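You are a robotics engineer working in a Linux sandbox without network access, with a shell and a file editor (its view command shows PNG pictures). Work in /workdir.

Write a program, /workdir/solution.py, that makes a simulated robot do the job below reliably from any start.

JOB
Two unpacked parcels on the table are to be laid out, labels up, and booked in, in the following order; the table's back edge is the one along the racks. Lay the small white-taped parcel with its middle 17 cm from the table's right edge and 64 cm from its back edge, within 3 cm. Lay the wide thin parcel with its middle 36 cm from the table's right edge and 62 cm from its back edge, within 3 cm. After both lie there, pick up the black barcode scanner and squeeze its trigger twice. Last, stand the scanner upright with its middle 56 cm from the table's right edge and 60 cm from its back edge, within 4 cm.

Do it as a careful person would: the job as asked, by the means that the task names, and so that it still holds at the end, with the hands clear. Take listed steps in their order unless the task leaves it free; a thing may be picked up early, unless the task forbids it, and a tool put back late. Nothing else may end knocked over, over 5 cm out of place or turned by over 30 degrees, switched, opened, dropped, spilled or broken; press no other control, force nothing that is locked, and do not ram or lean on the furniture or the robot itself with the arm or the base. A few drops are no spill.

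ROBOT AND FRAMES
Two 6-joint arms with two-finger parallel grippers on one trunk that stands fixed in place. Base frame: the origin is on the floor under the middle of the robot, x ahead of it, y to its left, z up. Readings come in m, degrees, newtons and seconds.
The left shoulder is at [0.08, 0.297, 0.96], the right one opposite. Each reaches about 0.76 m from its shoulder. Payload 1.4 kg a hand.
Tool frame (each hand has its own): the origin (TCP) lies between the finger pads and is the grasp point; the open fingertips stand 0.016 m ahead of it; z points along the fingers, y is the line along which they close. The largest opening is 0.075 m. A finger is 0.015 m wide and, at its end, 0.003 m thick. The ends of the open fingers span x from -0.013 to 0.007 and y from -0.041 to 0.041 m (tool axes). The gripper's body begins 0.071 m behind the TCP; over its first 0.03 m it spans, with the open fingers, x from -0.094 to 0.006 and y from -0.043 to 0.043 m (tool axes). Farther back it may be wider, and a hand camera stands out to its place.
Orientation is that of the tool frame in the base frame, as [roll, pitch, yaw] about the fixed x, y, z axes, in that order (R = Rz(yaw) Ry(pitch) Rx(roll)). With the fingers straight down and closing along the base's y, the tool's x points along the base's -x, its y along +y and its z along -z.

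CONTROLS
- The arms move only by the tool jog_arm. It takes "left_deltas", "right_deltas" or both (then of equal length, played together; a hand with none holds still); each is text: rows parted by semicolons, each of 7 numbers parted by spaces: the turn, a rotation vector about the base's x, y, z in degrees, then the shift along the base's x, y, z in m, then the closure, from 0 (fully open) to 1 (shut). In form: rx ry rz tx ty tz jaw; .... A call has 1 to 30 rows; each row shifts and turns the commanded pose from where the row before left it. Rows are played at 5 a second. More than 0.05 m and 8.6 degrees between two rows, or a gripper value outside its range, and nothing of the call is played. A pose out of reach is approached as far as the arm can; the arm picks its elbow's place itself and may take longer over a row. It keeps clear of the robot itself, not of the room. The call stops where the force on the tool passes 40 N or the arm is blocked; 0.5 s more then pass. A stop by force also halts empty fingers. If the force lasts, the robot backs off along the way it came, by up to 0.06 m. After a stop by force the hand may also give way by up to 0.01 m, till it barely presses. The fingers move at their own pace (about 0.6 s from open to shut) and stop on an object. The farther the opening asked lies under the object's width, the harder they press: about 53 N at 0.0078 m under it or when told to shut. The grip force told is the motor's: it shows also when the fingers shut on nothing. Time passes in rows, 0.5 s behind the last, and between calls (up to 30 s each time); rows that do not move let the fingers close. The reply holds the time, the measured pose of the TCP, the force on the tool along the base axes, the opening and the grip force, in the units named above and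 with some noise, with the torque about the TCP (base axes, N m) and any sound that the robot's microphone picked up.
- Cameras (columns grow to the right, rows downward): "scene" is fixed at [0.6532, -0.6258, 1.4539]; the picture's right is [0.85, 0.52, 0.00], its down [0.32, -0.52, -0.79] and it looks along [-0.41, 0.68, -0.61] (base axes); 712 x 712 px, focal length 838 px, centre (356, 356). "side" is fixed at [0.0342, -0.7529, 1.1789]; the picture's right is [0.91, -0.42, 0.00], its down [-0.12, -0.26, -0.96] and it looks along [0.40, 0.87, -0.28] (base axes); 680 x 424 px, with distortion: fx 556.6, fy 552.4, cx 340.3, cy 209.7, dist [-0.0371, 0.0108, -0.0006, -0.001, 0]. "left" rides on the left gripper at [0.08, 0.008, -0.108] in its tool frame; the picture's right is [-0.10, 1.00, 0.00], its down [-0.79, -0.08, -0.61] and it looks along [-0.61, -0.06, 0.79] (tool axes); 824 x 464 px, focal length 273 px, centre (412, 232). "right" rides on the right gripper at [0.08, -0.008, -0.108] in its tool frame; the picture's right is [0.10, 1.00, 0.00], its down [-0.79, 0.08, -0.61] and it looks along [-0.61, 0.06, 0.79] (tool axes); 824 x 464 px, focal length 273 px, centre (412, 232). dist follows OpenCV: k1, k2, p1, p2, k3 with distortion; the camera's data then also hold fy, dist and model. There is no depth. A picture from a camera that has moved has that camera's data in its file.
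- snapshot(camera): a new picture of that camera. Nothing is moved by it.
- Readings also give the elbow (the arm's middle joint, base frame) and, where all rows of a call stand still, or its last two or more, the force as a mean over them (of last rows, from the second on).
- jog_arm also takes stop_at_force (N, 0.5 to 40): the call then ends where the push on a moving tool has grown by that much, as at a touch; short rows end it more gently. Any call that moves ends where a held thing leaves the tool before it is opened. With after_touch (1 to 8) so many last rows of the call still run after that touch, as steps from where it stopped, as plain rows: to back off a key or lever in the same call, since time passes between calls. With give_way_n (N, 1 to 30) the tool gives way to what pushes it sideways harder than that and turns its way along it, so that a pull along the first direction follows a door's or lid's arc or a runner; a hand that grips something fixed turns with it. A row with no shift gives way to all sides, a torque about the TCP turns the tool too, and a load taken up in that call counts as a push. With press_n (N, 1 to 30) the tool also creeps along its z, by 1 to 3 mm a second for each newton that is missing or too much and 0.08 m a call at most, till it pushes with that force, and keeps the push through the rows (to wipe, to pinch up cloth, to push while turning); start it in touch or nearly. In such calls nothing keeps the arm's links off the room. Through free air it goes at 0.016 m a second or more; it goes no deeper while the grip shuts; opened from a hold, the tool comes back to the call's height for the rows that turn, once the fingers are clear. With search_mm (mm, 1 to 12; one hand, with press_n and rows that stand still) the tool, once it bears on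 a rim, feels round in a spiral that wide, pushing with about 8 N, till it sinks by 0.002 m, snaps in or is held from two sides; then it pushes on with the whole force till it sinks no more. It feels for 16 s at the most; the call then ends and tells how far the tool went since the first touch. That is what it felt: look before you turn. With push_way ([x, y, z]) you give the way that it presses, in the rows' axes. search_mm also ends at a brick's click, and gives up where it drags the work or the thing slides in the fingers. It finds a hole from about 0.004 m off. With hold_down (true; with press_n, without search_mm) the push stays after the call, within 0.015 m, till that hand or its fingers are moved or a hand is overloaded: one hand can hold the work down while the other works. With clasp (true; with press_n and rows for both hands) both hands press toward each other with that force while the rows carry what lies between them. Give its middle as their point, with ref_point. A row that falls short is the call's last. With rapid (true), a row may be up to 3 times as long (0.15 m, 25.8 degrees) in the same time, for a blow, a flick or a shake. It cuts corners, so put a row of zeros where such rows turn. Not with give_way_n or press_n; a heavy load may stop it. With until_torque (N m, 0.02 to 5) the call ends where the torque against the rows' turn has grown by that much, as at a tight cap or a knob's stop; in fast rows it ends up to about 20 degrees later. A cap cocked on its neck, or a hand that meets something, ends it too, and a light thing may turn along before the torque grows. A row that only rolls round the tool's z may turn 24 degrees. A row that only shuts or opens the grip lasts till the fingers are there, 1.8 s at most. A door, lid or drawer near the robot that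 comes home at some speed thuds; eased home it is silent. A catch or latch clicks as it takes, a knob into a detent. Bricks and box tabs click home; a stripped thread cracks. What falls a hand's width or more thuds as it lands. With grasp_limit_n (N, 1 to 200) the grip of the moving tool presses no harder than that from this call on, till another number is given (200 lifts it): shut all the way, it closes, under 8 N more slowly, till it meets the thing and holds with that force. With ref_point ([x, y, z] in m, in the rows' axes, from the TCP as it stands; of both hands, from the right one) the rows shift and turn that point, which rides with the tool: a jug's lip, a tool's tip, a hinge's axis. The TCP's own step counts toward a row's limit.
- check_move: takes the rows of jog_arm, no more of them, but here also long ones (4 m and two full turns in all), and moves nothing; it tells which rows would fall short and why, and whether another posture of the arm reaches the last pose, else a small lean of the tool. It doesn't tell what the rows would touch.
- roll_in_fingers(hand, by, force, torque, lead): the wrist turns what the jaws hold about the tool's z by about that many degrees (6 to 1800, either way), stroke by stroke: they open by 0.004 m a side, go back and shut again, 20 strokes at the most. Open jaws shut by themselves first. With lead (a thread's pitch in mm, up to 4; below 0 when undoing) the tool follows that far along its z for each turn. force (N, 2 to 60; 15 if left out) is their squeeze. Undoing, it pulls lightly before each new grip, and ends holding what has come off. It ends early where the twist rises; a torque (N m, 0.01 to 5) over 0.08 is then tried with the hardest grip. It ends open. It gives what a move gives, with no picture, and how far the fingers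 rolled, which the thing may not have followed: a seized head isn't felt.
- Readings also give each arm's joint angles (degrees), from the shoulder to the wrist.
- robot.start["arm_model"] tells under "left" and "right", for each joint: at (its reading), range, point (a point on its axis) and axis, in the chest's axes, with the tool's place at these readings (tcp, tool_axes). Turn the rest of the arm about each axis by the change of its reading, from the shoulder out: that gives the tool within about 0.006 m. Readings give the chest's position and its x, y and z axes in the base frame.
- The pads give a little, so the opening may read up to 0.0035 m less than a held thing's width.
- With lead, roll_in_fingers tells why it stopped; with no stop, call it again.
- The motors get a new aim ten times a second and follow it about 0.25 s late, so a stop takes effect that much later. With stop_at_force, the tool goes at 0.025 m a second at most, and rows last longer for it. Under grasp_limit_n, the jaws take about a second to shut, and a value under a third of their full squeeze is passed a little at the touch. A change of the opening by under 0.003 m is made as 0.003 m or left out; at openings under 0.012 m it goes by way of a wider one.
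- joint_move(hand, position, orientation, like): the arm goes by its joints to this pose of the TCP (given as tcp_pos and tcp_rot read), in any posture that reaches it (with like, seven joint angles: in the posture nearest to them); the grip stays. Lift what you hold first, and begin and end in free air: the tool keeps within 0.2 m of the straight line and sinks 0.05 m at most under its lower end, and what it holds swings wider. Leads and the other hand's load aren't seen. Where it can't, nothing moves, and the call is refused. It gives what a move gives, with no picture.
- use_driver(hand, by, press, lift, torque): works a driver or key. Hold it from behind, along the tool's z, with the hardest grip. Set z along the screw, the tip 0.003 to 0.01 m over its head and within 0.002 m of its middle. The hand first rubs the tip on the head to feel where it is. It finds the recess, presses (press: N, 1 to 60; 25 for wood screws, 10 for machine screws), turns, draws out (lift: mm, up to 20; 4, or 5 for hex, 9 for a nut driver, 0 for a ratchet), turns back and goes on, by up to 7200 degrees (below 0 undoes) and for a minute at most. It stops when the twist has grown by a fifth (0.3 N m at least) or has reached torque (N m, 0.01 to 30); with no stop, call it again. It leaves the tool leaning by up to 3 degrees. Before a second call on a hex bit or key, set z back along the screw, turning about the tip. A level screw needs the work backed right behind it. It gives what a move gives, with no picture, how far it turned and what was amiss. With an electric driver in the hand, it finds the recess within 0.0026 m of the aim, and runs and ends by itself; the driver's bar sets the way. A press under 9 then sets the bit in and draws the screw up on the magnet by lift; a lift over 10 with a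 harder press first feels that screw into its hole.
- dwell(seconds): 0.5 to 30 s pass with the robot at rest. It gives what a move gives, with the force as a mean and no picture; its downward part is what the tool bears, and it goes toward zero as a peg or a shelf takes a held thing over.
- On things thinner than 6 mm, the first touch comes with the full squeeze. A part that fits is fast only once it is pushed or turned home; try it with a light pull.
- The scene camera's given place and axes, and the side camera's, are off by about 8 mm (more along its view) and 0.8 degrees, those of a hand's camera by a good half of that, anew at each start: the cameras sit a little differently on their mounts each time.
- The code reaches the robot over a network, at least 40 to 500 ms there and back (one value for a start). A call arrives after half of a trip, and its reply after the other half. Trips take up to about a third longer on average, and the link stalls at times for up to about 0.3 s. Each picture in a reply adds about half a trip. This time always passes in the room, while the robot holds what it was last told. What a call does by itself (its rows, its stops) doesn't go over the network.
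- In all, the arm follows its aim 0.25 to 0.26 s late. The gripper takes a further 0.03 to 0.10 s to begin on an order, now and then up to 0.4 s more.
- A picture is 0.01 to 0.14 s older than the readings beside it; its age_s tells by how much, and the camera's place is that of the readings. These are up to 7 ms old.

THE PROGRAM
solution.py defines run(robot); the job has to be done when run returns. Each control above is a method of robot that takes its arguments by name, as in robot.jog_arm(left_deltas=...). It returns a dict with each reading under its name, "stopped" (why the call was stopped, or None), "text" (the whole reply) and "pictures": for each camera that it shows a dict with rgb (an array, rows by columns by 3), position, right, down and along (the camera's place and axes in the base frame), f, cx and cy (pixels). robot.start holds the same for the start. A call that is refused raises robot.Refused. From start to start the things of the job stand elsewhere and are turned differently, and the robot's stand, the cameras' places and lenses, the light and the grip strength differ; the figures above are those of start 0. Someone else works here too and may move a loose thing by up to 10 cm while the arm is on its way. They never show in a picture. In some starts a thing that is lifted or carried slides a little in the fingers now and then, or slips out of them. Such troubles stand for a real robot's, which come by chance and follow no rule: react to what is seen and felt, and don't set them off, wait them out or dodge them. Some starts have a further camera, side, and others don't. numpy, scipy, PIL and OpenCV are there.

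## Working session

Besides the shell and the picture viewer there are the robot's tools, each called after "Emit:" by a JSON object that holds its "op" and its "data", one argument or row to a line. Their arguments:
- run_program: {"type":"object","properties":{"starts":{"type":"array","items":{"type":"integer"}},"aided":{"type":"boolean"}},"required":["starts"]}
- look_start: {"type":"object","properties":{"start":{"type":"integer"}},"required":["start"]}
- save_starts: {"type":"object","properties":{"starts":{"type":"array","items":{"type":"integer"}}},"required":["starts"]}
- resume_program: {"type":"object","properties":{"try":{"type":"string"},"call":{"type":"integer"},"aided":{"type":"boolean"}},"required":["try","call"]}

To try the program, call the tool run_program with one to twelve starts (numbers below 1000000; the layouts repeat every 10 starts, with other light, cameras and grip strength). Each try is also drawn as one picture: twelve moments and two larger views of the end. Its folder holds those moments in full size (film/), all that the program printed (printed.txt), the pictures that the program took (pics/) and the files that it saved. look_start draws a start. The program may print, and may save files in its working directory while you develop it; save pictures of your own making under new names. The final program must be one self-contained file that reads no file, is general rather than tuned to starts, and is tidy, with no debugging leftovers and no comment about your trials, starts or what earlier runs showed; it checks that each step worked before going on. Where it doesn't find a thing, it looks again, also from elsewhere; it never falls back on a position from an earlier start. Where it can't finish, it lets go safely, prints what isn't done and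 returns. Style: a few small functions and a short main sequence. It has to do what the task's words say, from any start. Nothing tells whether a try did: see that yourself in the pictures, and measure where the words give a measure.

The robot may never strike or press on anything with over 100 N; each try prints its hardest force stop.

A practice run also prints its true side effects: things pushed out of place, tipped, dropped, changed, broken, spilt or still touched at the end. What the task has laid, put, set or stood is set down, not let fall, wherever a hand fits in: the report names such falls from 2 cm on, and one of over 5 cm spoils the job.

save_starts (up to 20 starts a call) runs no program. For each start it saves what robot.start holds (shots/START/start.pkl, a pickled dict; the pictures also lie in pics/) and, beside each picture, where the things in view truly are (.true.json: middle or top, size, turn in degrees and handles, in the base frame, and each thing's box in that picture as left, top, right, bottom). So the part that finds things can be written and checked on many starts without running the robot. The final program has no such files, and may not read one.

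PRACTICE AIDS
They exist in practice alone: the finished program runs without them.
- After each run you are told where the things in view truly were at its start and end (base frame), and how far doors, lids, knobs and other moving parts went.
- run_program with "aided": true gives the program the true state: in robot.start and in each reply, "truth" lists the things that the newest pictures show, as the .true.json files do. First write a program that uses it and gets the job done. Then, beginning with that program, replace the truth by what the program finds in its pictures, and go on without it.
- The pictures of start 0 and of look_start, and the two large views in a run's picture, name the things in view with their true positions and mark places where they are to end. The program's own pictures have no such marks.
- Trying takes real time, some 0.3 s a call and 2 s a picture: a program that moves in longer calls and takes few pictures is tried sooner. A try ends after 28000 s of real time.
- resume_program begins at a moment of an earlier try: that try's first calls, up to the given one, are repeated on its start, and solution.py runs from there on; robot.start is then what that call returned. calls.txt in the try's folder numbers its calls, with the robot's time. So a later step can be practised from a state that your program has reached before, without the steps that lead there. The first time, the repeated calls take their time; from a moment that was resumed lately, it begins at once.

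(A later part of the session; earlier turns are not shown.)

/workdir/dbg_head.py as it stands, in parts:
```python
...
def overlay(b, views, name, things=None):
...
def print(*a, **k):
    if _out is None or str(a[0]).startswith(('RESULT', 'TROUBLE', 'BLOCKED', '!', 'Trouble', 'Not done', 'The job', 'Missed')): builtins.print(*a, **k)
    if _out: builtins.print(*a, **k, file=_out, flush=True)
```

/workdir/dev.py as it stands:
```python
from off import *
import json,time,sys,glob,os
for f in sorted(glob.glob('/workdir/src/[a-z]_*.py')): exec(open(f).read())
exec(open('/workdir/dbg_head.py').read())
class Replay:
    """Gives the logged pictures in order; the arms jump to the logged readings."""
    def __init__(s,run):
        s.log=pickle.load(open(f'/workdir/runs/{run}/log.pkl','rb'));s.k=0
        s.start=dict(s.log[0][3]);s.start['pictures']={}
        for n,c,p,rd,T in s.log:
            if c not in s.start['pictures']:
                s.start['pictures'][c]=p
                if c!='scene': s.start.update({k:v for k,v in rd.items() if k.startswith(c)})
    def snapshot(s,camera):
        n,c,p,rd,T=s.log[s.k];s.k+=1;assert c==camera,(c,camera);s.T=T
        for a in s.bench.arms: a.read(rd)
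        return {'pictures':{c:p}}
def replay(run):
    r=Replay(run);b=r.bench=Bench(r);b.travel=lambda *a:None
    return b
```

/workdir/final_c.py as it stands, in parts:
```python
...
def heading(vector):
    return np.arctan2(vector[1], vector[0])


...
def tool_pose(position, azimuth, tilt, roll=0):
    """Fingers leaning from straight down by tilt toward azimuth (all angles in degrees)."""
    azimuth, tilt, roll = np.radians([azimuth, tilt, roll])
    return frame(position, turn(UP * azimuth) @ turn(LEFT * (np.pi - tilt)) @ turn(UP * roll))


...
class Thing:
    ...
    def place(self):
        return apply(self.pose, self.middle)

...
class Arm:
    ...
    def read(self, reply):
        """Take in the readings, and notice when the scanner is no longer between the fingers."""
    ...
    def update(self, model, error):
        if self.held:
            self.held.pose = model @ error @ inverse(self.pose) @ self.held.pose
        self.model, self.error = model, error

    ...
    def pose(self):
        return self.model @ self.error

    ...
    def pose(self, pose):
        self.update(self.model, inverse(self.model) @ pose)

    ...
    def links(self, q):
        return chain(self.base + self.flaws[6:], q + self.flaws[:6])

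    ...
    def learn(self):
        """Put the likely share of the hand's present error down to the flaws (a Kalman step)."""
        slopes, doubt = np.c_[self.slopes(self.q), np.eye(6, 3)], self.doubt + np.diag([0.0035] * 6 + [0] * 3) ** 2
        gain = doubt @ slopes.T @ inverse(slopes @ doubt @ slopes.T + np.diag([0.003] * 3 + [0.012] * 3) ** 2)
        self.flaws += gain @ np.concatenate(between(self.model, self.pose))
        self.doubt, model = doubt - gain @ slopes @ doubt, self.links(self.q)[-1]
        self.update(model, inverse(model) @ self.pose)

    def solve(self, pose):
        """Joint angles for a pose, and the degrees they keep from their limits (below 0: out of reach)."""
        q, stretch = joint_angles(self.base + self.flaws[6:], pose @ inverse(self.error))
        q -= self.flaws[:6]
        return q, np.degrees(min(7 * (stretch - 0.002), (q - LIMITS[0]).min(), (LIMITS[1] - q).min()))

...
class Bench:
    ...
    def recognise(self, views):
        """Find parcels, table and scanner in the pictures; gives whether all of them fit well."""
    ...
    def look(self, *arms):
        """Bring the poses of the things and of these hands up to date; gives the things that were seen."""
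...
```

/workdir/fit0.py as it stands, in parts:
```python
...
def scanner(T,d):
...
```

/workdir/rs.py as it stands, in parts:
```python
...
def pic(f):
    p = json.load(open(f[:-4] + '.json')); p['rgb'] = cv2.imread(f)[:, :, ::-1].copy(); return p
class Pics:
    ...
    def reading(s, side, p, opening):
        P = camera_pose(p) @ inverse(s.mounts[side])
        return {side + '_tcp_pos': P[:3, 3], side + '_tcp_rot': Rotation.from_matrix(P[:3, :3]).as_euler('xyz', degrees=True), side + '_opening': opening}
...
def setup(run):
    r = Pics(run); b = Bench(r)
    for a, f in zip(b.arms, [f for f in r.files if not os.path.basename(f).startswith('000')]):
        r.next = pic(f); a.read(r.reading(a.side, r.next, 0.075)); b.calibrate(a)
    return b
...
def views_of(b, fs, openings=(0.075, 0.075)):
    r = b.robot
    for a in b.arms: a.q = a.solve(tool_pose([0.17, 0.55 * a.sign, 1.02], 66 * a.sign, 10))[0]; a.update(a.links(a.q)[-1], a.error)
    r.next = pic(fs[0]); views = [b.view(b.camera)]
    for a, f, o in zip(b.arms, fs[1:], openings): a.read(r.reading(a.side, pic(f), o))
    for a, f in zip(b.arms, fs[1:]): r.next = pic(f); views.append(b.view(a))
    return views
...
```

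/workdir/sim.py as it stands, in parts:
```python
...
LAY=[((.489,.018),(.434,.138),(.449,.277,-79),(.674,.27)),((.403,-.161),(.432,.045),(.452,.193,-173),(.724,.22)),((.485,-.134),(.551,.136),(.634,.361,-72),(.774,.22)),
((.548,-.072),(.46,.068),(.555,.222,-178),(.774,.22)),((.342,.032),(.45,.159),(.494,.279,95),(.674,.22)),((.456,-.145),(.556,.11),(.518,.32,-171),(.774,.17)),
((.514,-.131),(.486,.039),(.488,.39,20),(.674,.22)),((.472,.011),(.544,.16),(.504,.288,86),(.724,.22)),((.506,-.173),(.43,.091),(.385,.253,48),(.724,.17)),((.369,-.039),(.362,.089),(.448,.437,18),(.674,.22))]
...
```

View /workdir/runs/035_start61245/film.png

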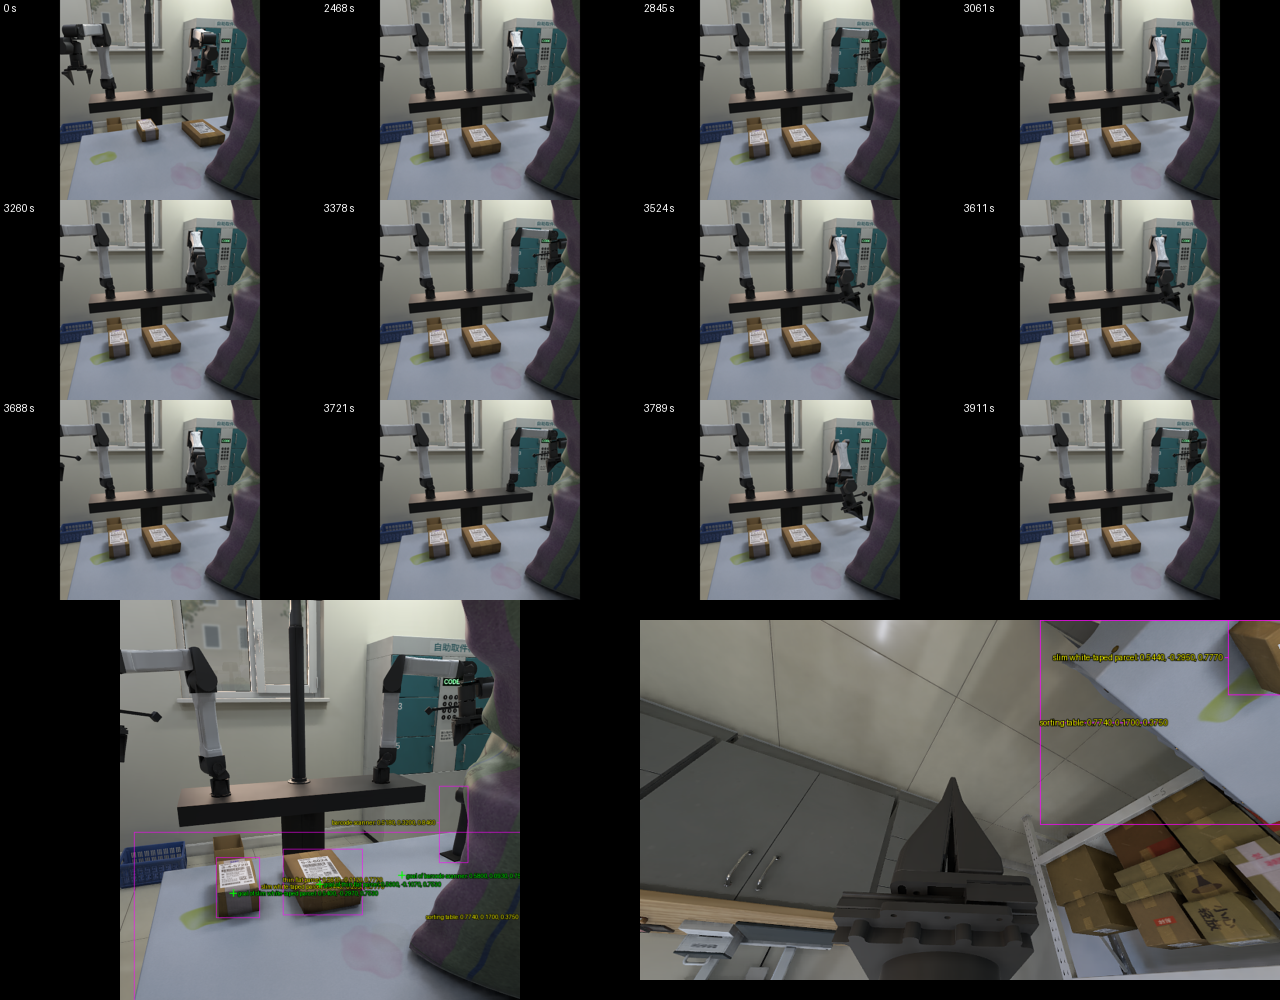

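```bash
cd /workdir && ls runs/035_start61245/pics | grep png | head -90 | tr '\n' ' '; ls runs/035_start61245/pics | wc -l; cat runs/035_start61245/pics/000_scene.json
```

```text
000_left.png 000_right.png 000_scene.png 000_side.png 005_left.png 010_right.png 016_scene.png 024_left.png 025_right.png 033_scene.png 034_right.png 038_scene.png 039_right.png 044_scene.png 050_scene.png 057_left.png 058_right.png 064_scene.png 065_right.png 067_scene.png 068_right.png 079_scene.png 080_right.png 083_scene.png 084_right.png 089_scene.png 090_right.png 1000_scene.png 1001_left.png 1004_scene.png 1005_left.png 1010_scene.png 1015_scene.png 1020_left.png 1021_right.png 1026_scene.png 1027_left.png 102_scene.png 1030_scene.png 1031_left.png 1033_scene.png 1034_left.png 1039_scene.png 103_right.png 1044_scene.png 1050_left.png 1051_right.png 1056_scene.png 1057_left.png 1060_scene.png 1061_left.png 1063_scene.png 1064_left.png 1069_scene.png 1074_scene.png 1079_left.png 1080_right.png 1085_scene.png 1086_left.png 1089_scene.png 1090_left.png 1093_scene.png 1094_left.png 1099_scene.png 1104_scene.png 1109_left.png 1110_right.png 1115_scene.png 1116_left.png 1118_scene.png 1119_left.png 1121_scene.png 1122_left.png 1127_scene.png 1132_scene.png 1138_left.png 1139_right.png 113_scene.png 1144_scene.png 1145_left.png 1147_scene.png 1148_left.png 114_left.png 1150_scene.png 1151_left.png 1156_scene.png 1161_scene.png 1166_left.png 1167_right.png 1172_scene.png 936
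{"position": [1.2407, -0.3209, 1.1577], "right": [0.3032, 0.9529, 0.0], "down": [0.2653, -0.0844, -0.9605], "along": [-0.9153, 0.2912, -0.2784], "f": 624.5, "cx": 356.0, "cy": 356.0, "age_s": 0.065}
```

```bash
cd /workdir && cat > rl.py <<'E'
from rs import *
G = globals()
num = lambda f: int(os.path.basename(f).split('_')[0]); cam = lambda f: os.path.basename(f)[:-4].split('_')[1]
def groups(run):
    F = sorted([f for f in glob.glob(f'/workdir/runs/{run}/pics/*.png') if num(f)], key=num)[2:]; out = []
    for f in F:
        if cam(f) == 'scene': out.append([f])
        else: out[-1].append(f)
    return out
def is_survey(g): return len(g) == 3 and num(g[1]) > num(g[0]) + 1
def park(a): a.q = a.solve(tool_pose([0.17, 0.55 * a.sign, 1.02], 66 * a.sign, 10))[0]; a.update(a.links(a.q)[-1], a.error)
def opening_of(f):
    im = cv2.imread(f); h, w = im.shape[:2]
    return 0.0 if im[int(h * 0.62):int(h * 0.68), w // 2 - 45:w // 2 + 45].mean() < 60 else 0.075
def step(b, g, show=None, opening=None):
    r = b.robot; last = []
    if is_survey(g):
        views = views_of(b, g, [opening_of(f) for f in g[1:]]); known = {x: x.pose for x in (b.camera, *b.arms, b.table, b.scanner, *b.parcels)}
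        ok = b.recognise(views)
        if show: overlay(b, views, show)
        if ok: [a.learn() for a in b.arms]
        else:
            for x, p in known.items(): x.pose = p
        return ok
    arms = [getattr(b, cam(f)) for f in g[1:]]
    for a in b.arms:
        if a not in arms: park(a)
    for a, f in zip(arms, g[1:]): a.read(r.reading(a.side, pic(f), opening_of(f) if opening is None else opening))
    P = {cam(f): pic(f) for f in g}; r.snapshot = lambda camera: {'pictures': P}
    old = b.view; b.view = lambda *a: last.append(old(*a)) or last[-1]
    seen = b.look(*arms); del b.view, r.snapshot
    if show: overlay(b, last, show)
    b.last_views = last
    return [t.name[:5] for t in seen]
LOG = []
def spy():
    of, ol = G['fit'], G['locate']; import dev
    def fit_(*a, **k): s = of(*a, **k); LOG.append('fit ' + ' '.join(f'{t.name[:2]}{v:.2f}' for t, v in s.items())); return s
    def locate_(v, t, spots, *a, **k): s = ol(v, t, spots, *a, **k); LOG.append(f'{t.name[:2]}{"*" * (len(spots) > 1)}{s[0]:.2f}'); return s
    dev.fit, dev.locate = fit_, locate_
if __name__ == '__main__':
    run = sys.argv[1]; b = setup(run); spy(); a, z = int(sys.argv[2]), int(sys.argv[3])
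    for k, g in enumerate(groups(run)):
        n = num(g[0])
        if n > z: break
        LOG.clear(); res = step(b, g, f'view/l{n}.png' if n >= a else None)
        builtins.print(n, [cam(f)[0] for f in g], res, ' '.join(LOG[-7:] if is_survey(g) else LOG[1:]), '|', *[t.place[:2].round(3) for t in b.things], round(np.degrees(heading(b.scanner.pose[:3, 0]))), flush=True)
E
python3 rl.py 035_start61245 30 240
```

```text
16 ['s', 'l', 'r'] True fit wi0.95 sm*0.45 sm0.55 fit wi0.96 sm0.84 sc*0.39 sc0.46 fit ta0.83 wi0.89 sm0.78 sc0.64 | [0.55  0.114] [ 0.451 -0.143] [0.51  0.324] 99
33 ['s', 'r'] ['wide ', 'small', 'scann'] wi0.72 sm0.50 sm*0.40 sm0.55 sc0.43 sc*0.38 sc0.45 fit ta0.86 wi0.85 sm0.77 sc0.63 | [0.55  0.114] [ 0.449 -0.143] [0.51  0.324] 99
38 ['s', 'r'] ['wide ', 'scann'] wi0.73 sm0.21 sm*0.37 sm0.45 sc0.42 sc*0.36 sc0.44 fit ta0.77 wi0.84 sm0.18 sc0.61 | [0.55  0.114] [ 0.329 -0.259] [0.51  0.323] 99
44 ['s'] ['wide '] wi0.66 sm0.37 sm*0.41 sm0.45 sc0.24 sc*0.22 sc0.25 fit ta0.77 wi0.85 sm0.12 | [0.549 0.114] [ 0.284 -0.27 ] [0.51  0.323] 99
50 ['s', 'l', 'r'] True fit wi0.96 sm*0.40 sm0.55 fit wi0.96 sm0.84 sc*0.41 sc0.48 fit ta0.83 wi0.90 sm0.82 sc0.65 | [0.549 0.114] [ 0.442 -0.22 ] [0.51  0.324] 99
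64 ['s', 'r'] ['wide ', 'small', 'scann'] wi0.73 sm0.48 sm*0.39 sm0.50 sc0.40 sc*0.36 sc0.41 fit ta0.80 wi0.85 sm0.82 sc0.60 | [0.55  0.114] [ 0.441 -0.22 ] [0.51  0.323] 99
67 ['s', 'r'] ['wide ', 'small'] wi0.72 sm0.48 sm*0.39 sm0.52 sc0.32 sc*0.27 sc0.33 fit ta0.65 wi0.86 sm0.81 | [0.549 0.114] [ 0.442 -0.22 ] [0.51  0.323] 99
79 ['s', 'r'] ['wide '] wi0.71 sm0.15 sm*0.38 sm0.45 sc0.24 sc*0.22 sc0.25 fit ta0.75 wi0.90 sm0.14 | [0.548 0.114] [ 0.284 -0.277] [0.51  0.323] 99
83 ['s', 'r'] ['wide '] wi0.69 sm0.40 sm*0.41 sm0.43 sc0.24 sc*0.22 sc0.24 fit ta0.62 wi0.88 sm0.13 | [0.548 0.114] [ 0.312 -0.268] [0.51  0.323] 99
89 ['s', 'r'] ['wide '] wi0.67 sm0.05 sm*0.14 sm0.20 sc0.24 sc*0.21 sc0.24 fit ta0.60 wi0.88 | [0.548 0.114] [ 0.312 -0.268] [0.51  0.323] 99
102 ['s', 'r'] ['wide '] wi0.71 sm0.38 sm*0.42 sm0.44 sc0.24 sc*0.21 sc0.24 fit ta0.57 wi0.88 sm0.23 | [0.548 0.114] [ 0.313 -0.255] [0.51  0.323] 99
113 ['s', 'l'] ['wide '] wi0.72 sm0.31 sm*0.42 sm0.45 sc0.26 sc*0.23 sc0.26 fit ta0.60 wi0.91 sm0.23 | [0.547 0.114] [ 0.307 -0.333] [0.51  0.323] 99
117 ['s', 'l'] ['wide '] wi0.74 sm0.41 sm*0.41 sm0.43 sc0.25 sc*0.22 sc0.26 fit ta0.53 wi0.93 sm0.23 | [0.548 0.114] [ 0.307 -0.332] [0.51  0.323] 99
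130 ['s', 'l'] ['wide '] wi0.13 wi*0.58 wi0.73 sm0.41 sm*0.41 sm0.44 sc0.25 sc*0.22 sc0.25 fit ta0.58 wi0.94 sm0.23 | [ 0.554 -0.018] [ 0.307 -0.333] [0.51  0.323] 99
134 ['s', 'l'] ['wide '] wi0.74 sm0.38 sm*0.41 sm0.43 sc0.25 sc*0.25 sc0.28 fit ta0.60 wi0.91 sm0.19 | [ 0.552 -0.018] [ 0.307 -0.333] [0.51  0.323] 99
138 ['s', 'l'] ['wide '] wi0.72 sm0.41 sm*0.41 sm0.44 sc0.25 sc*0.24 sc0.27 fit ta0.53 wi0.92 sm0.22 | [ 0.554 -0.019] [ 0.307 -0.333] [0.51  0.323] 99
148 ['s', 'l'] ['wide '] wi0.64 sm0.41 sm*0.41 sm0.43 sc0.25 sc*0.22 sc0.25 fit ta0.63 wi0.92 sm0.20 | [ 0.556 -0.083] [ 0.307 -0.333] [0.51  0.323] 99
157 ['s', 'r'] ['wide ', 'scann'] wi0.73 sm0.42 sm*0.41 sm0.44 sc0.43 sc*0.38 sc0.45 fit ta0.85 wi0.93 sm0.23 sc0.63 | [ 0.557 -0.083] [ 0.307 -0.332] [0.511 0.322] 99
161 ['s', 'r'] ['wide ', 'scann'] wi0.74 sm0.41 sm*0.41 sm0.44 sc0.43 sc*0.37 sc0.45 fit ta0.77 wi0.90 sm0.23 sc0.61 | [ 0.557 -0.083] [ 0.307 -0.333] [0.511 0.322] 98
171 ['s', 'r'] ['wide ', 'scann'] wi0.75 sm0.41 sm*0.41 sm0.44 sc0.43 sc*0.38 sc0.45 fit ta0.83 wi0.95 sm0.23 sc0.63 | [ 0.557 -0.085] [ 0.307 -0.332] [0.511 0.322] 98
175 ['s', 'r'] ['wide ', 'scann'] wi0.74 sm0.41 sm*0.41 sm0.45 sc0.42 sc*0.37 sc0.45 fit ta0.83 wi0.94 sm0.24 sc0.62 | [ 0.557 -0.085] [ 0.307 -0.333] [0.511 0.322] 98
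181 ['s', 'r'] ['wide ', 'scann'] wi0.75 sm0.41 sm*0.41 sm0.43 sc0.42 sc*0.36 sc0.44 fit ta0.75 wi0.93 sm0.23 sc0.60 | [ 0.557 -0.084] [ 0.307 -0.333] [0.511 0.322] 98
194 ['s', 'r'] ['wide ', 'scann'] wi0.72 sm0.42 sm*0.41 sm0.43 sc0.42 sc*0.38 sc0.44 fit ta0.83 wi0.86 sm0.23 sc0.62 | [ 0.556 -0.109] [ 0.307 -0.332] [0.511 0.322] 98
203 ['s', 'l'] ['wide ', 'scann'] wi0.65 sm0.34 sm*0.37 sm0.40 sc0.42 sc*0.37 sc0.44 fit ta0.58 wi0.77 sc0.61 | [ 0.556 -0.109] [ 0.307 -0.332] [0.511 0.322] 98
207 ['s', 'l'] ['wide ', 'scann'] wi0.65 sm0.41 sm*0.41 sm0.44 sc0.39 sc*0.34 sc0.39 fit ta0.70 wi0.77 sm0.23 sc0.57 | [ 0.556 -0.109] [ 0.307 -0.332] [0.507 0.326] 100
211 ['s', 'l'] ['wide '] wi0.64 sm0.41 sm*0.41 sm0.44 sc0.31 sc*0.30 sc0.33 fit ta0.70 wi0.77 sm0.23 | [ 0.556 -0.109] [ 0.307 -0.333] [0.507 0.326] 100
217 ['s'] ['wide '] wi0.65 sm0.41 sm*0.41 sm0.44 sc0.24 sc*0.22 sc0.24 fit ta0.75 wi0.77 sm0.24 | [ 0.556 -0.109] [ 0.307 -0.332] [0.507 0.326] 100
222 ['s', 'l', 'r'] True fit wi0.97 sm*0.37 sm0.56 fit wi0.97 sm0.86 sc*0.45 sc0.54 fit ta0.84 wi0.90 sm0.85 sc0.70 | [ 0.558 -0.106] [ 0.54 -0.29] [0.511 0.327] 99
234 ['s', 'l'] ['wide ', 'small', 'scann'] wi0.64 sm0.37 sm*0.24 sm0.38 sc0.43 sc*0.38 sc0.45 fit ta0.64 wi0.77 sm0.84 sc0.62 | [ 0.557 -0.106] [ 0.539 -0.29 ] [0.51  0.327] 99
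237 ['s', 'l'] ['wide ', 'small', 'scann'] wi0.65 sm0.36 sm*0.24 sm0.37 sc0.39 sc*0.34 sc0.40 fit ta0.75 wi0.78 sm0.84 sc0.56 | [ 0.557 -0.106] [ 0.539 -0.29 ] [0.509 0.328] 100
240 ['s', 'l'] ['wide ', 'small'] wi0.64 sm0.36 sm*0.24 sm0.37 sc0.31 sc*0.30 sc0.34 fit ta0.72 wi0.77 sm0.84 | [ 0.557 -0.106] [ 0.539 -0.29 ] [0.509 0.328] 100
```

```bash
cd /workdir && python3 - <<'E'
import cv2,numpy as np
ims=[cv2.imread(f'view/l{n}.png') for n in (38,207,211)]
cv2.imwrite('view/l.png',np.vstack(ims))
E
```

```text
(no output)
```

View /workdir/view/l.png

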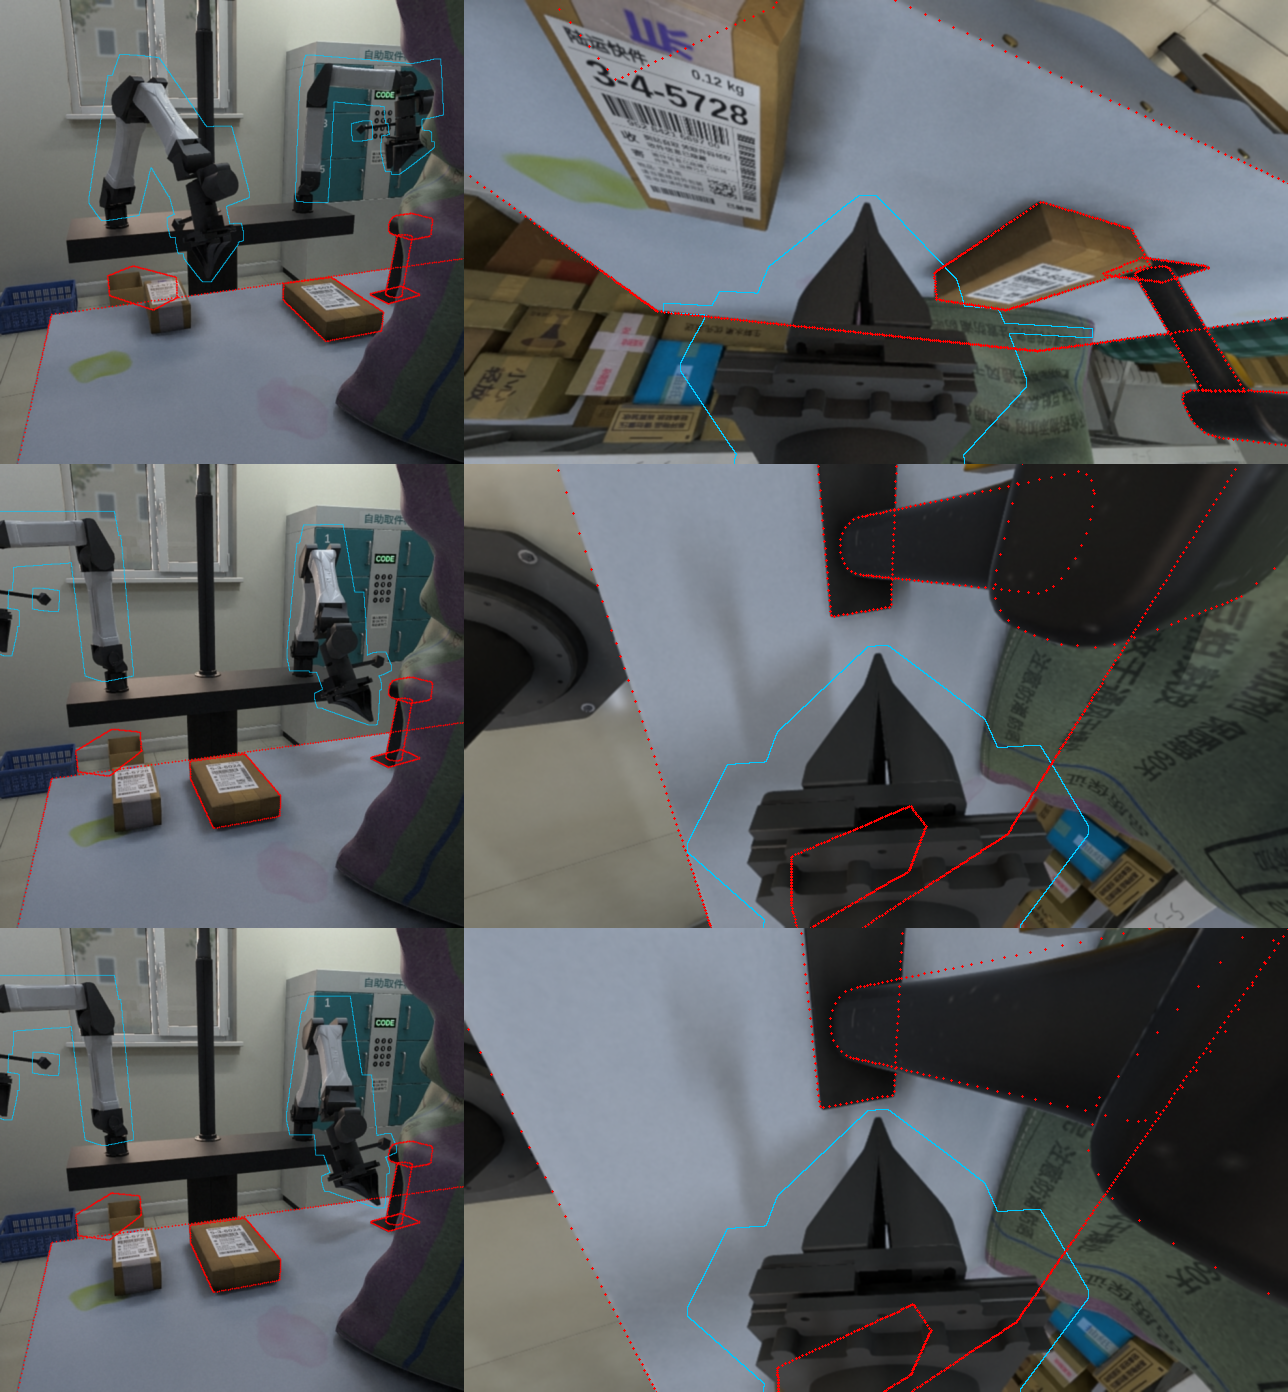

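```bash
cd /workdir && python3 - <<'E'
import json,glob
for f in sorted(glob.glob('shots/*/pics/*.true.json')):
    d=json.load(open(f)); L=d if isinstance(d,list) else d.get('things',d)
    for o in L:
        if 'sack' in o['name']: print(f,o); break
    else: continue
    break
print(len(glob.glob('shots/*')), sorted(int(s.split('/')[1]) for s in glob.glob('shots/*')))
E
cat off.py | head -50; grep -n "LAY" sim.py | head -3; sed -n '/^LAY/,/^$/p' sim.py | head -20
```

```text
20 [0, 1, 2, 3, 4, 5, 6, 7, 8, 9, 10, 11, 12, 13, 14, 15, 16, 17, 18, 19]
import pickle,numpy as np
np.set_printoptions(precision=4,suppress=True,linewidth=200)
class Fake:
    def __init__(s,n): s.start=pickle.load(open(f'/workdir/shots/{n}/start.pkl','rb'))
2:LAY=[((.489,.018),(.434,.138),(.449,.277,-79),(.674,.27)),((.403,-.161),(.432,.045),(.452,.193,-173),(.724,.22)),((.485,-.134),(.551,.136),(.634,.361,-72),(.774,.22)),
11:    b=Bench(Fake(n));b.robot.T={};s,w,c,t=LAY[n]
LAY=[((.489,.018),(.434,.138),(.449,.277,-79),(.674,.27)),((.403,-.161),(.432,.045),(.452,.193,-173),(.724,.22)),((.485,-.134),(.551,.136),(.634,.361,-72),(.774,.22)),
((.548,-.072),(.46,.068),(.555,.222,-178),(.774,.22)),((.342,.032),(.45,.159),(.494,.279,95),(.674,.22)),((.456,-.145),(.556,.11),(.518,.32,-171),(.774,.17)),
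((.514,-.131),(.486,.039),(.488,.39,20),(.674,.22)),((.472,.011),(.544,.16),(.504,.288,86),(.724,.22)),((.506,-.173),(.43,.091),(.385,.253,48),(.724,.17)),((.369,-.039),(.362,.089),(.448,.437,18),(.674,.22))]
def _follow(self,path,forces=None):
    self.q=path[-1];self.update(self.links(self.q)[-1],self.error);return True
def _grip(self,opening,*a,**k):
    self.opening=.064 if k.get('grasp_limit_n')==200 else .05 if k else opening;return True
Arm.follow=_follow;Arm.grip=_grip
def world(n,done=False):
    b=Bench(Fake(n));b.robot.T={};s,w,c,t=LAY[n]
    b.table.pose=frame([*t,.75]);b.small.pose=frame([*s,.75]);b.wide.pose=frame([*w,.75])
    b.scanner.pose=frame([*c[:2],.75],turn(UP*np.radians(c[2]-90)))
    if done: b.small.pose=frame(b.spot(.17,.64));b.wide.pose=frame(b.spot(.36,.62))
    b.look=lambda *a:b.things
    for a in b.arms: a.q=a.solve(tool_pose([0.17,0.55*a.sign,1.02],66*a.sign,10))[0];a.update(a.links(a.q)[-1],a.error)
    return b
```

Emit:
{"op": "save_starts", "data": {
  "starts": [61245,7001,7005,7011,7015,7021,7025,7031,7035,7041,7045,7002,7003,7004,7006,7007,7008,7009,7010,7055]
}}

```text
shots/61245: start.pkl, pics/000_scene.true.json, pics/000_right.true.json, pics/000_left.true.json, pics/000_side.true.json
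shots/7001: start.pkl, pics/000_scene.true.json, pics/000_right.true.json, pics/000_left.true.json, pics/000_side.true.json
shots/7005: start.pkl, pics/000_scene.true.json, pics/000_right.true.json, pics/000_left.true.json, pics/000_side.true.json
shots/7011: start.pkl, pics/000_scene.true.json, pics/000_right.true.json, pics/000_left.true.json, pics/000_side.true.json
shots/7015: start.pkl, pics/000_scene.true.json, pics/000_right.true.json, pics/000_left.true.json, pics/000_side.true.json
shots/7021: start.pkl, pics/000_scene.true.json, pics/000_right.true.json, pics/000_left.true.json, pics/000_side.true.json
shots/7025: start.pkl, pics/000_scene.true.json, pics/000_right.true.json, pics/000_left.true.json, pics/000_side.true.json
shots/7031: start.pkl, pics/000_scene.true.json, pics/000_right.true.json, pics/000_left.true.json, pics/000_side.true.json
shots/7035: start.pkl, pics/000_scene.true.json, pics/000_right.true.json, pics/000_left.true.json, pics/000_side.true.json
shots/7041: start.pkl, pics/000_scene.true.json, pics/000_right.true.json, pics/000_left.true.json, pics/000_side.true.json
shots/7045: start.pkl, pics/000_scene.true.json, pics/000_right.true.json, pics/000_left.true.json, pics/000_side.true.json
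shots/7002: start.pkl, pics/000_scene.true.json, pics/000_right.true.json, pics/000_left.true.json, pics/000_side.true.json
shots/7003: start.pkl, pics/000_scene.true.json, pics/000_right.true.json, pics/000_left.true.json, pics/000_side.true.json
shots/7004: start.pkl, pics/000_scene.true.json, pics/000_right.true.json, pics/000_left.true.json, pics/000_side.true.json
shots/7006: start.pkl, pics/000_scene.true.json, pics/000_right.true.json, pics/000_left.true.json, pics/000_side.true.json
shots/7007: start.pkl, pics/000_scene.true.json, pics/000_right.true.json, pics/000_left.true.json, pics/000_side.true.json
shots/7008: start.pkl, pics/000_scene.true.json, pics/000_right.true.json, pics/000_left.true.json, pics/000_side.true.json
shots/7009: start.pkl, pics/000_scene.true.json, pics/000_right.true.json, pics/000_left.true.json, pics/000_side.true.json
shots/7010: start.pkl, pics/000_scene.true.json, pics/000_right.true.json, pics/000_left.true.json, pics/000_side.true.json
shots/7055: start.pkl, pics/000_scene.true.json, pics/000_right.true.json, pics/000_left.true.json, pics/000_side.true.json
```

```bash
cd /workdir && python3 - <<'E'
import json,glob,cv2,numpy as np
from sim import LAY
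for f in sorted(glob.glob('shots/*/pics/*.true.json')):
    s=open(f).read()
    if 'sack' in s:
        d=json.loads(s); L=d if isinstance(d,list) else d.get('things',d)
        print(f,[o for o in L if 'sack' in o['name']])
seen={}
for f in glob.glob('runs/*/pics/000_scene.json')+glob.glob('shots/*/pics/000_scene.json'):
    n=int(f.split('/')[1].split('start')[-1]); seen[n]=(f,json.load(open(f)))
R=[]
for n,(f,p) in seen.items():
    t=np.array(LAY[n%10][3]); c=np.array(LAY[n%10][2][:2]); e=np.array(p['position'][:2]); s=t+[0.112,0.032]
    d=(c-e)/np.linalg.norm(c-e); R.append((float(d[0]*(s-e)[1]-d[1]*(s-e)[0]),n,f,e))
R.sort(key=lambda r:-r[0]); print(len(R)); print([(round(r[0],3),r[1]) for r in R[:24]])
ims=[cv2.resize(cv2.imread(r[2][:-4]+'png'),(400,400),interpolation=cv2.INTER_AREA) for r in R[:12]]
for im,r in zip(ims,R): cv2.putText(im,str(r[1]),(5,20),0,0.6,(0,255,255),2)
cv2.imwrite('view/occ.png',np.vstack([np.hstack(ims[k:k+4]) for k in (0,4,8)]))
E
```

```text
150
[(0.186, 61235), (0.032, 7005), (-0.154, 7009), (-0.156, 61245), (-0.162, 61239), (-0.164, 32), (-0.166, 7015), (-0.167, 5009), (-0.172, 3325), (-0.172, 5012), (-0.175, 212), (-0.189, 65), (-0.193, 7055), (-0.206, 61242), (-0.218, 11), (-0.219, 29), (-0.222, 61237), (-0.229, 61234), (-0.231, 31), (-0.232, 12), (-0.233, 5013), (-0.233, 3333), (-0.235, 45), (-0.238, 406)]
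```

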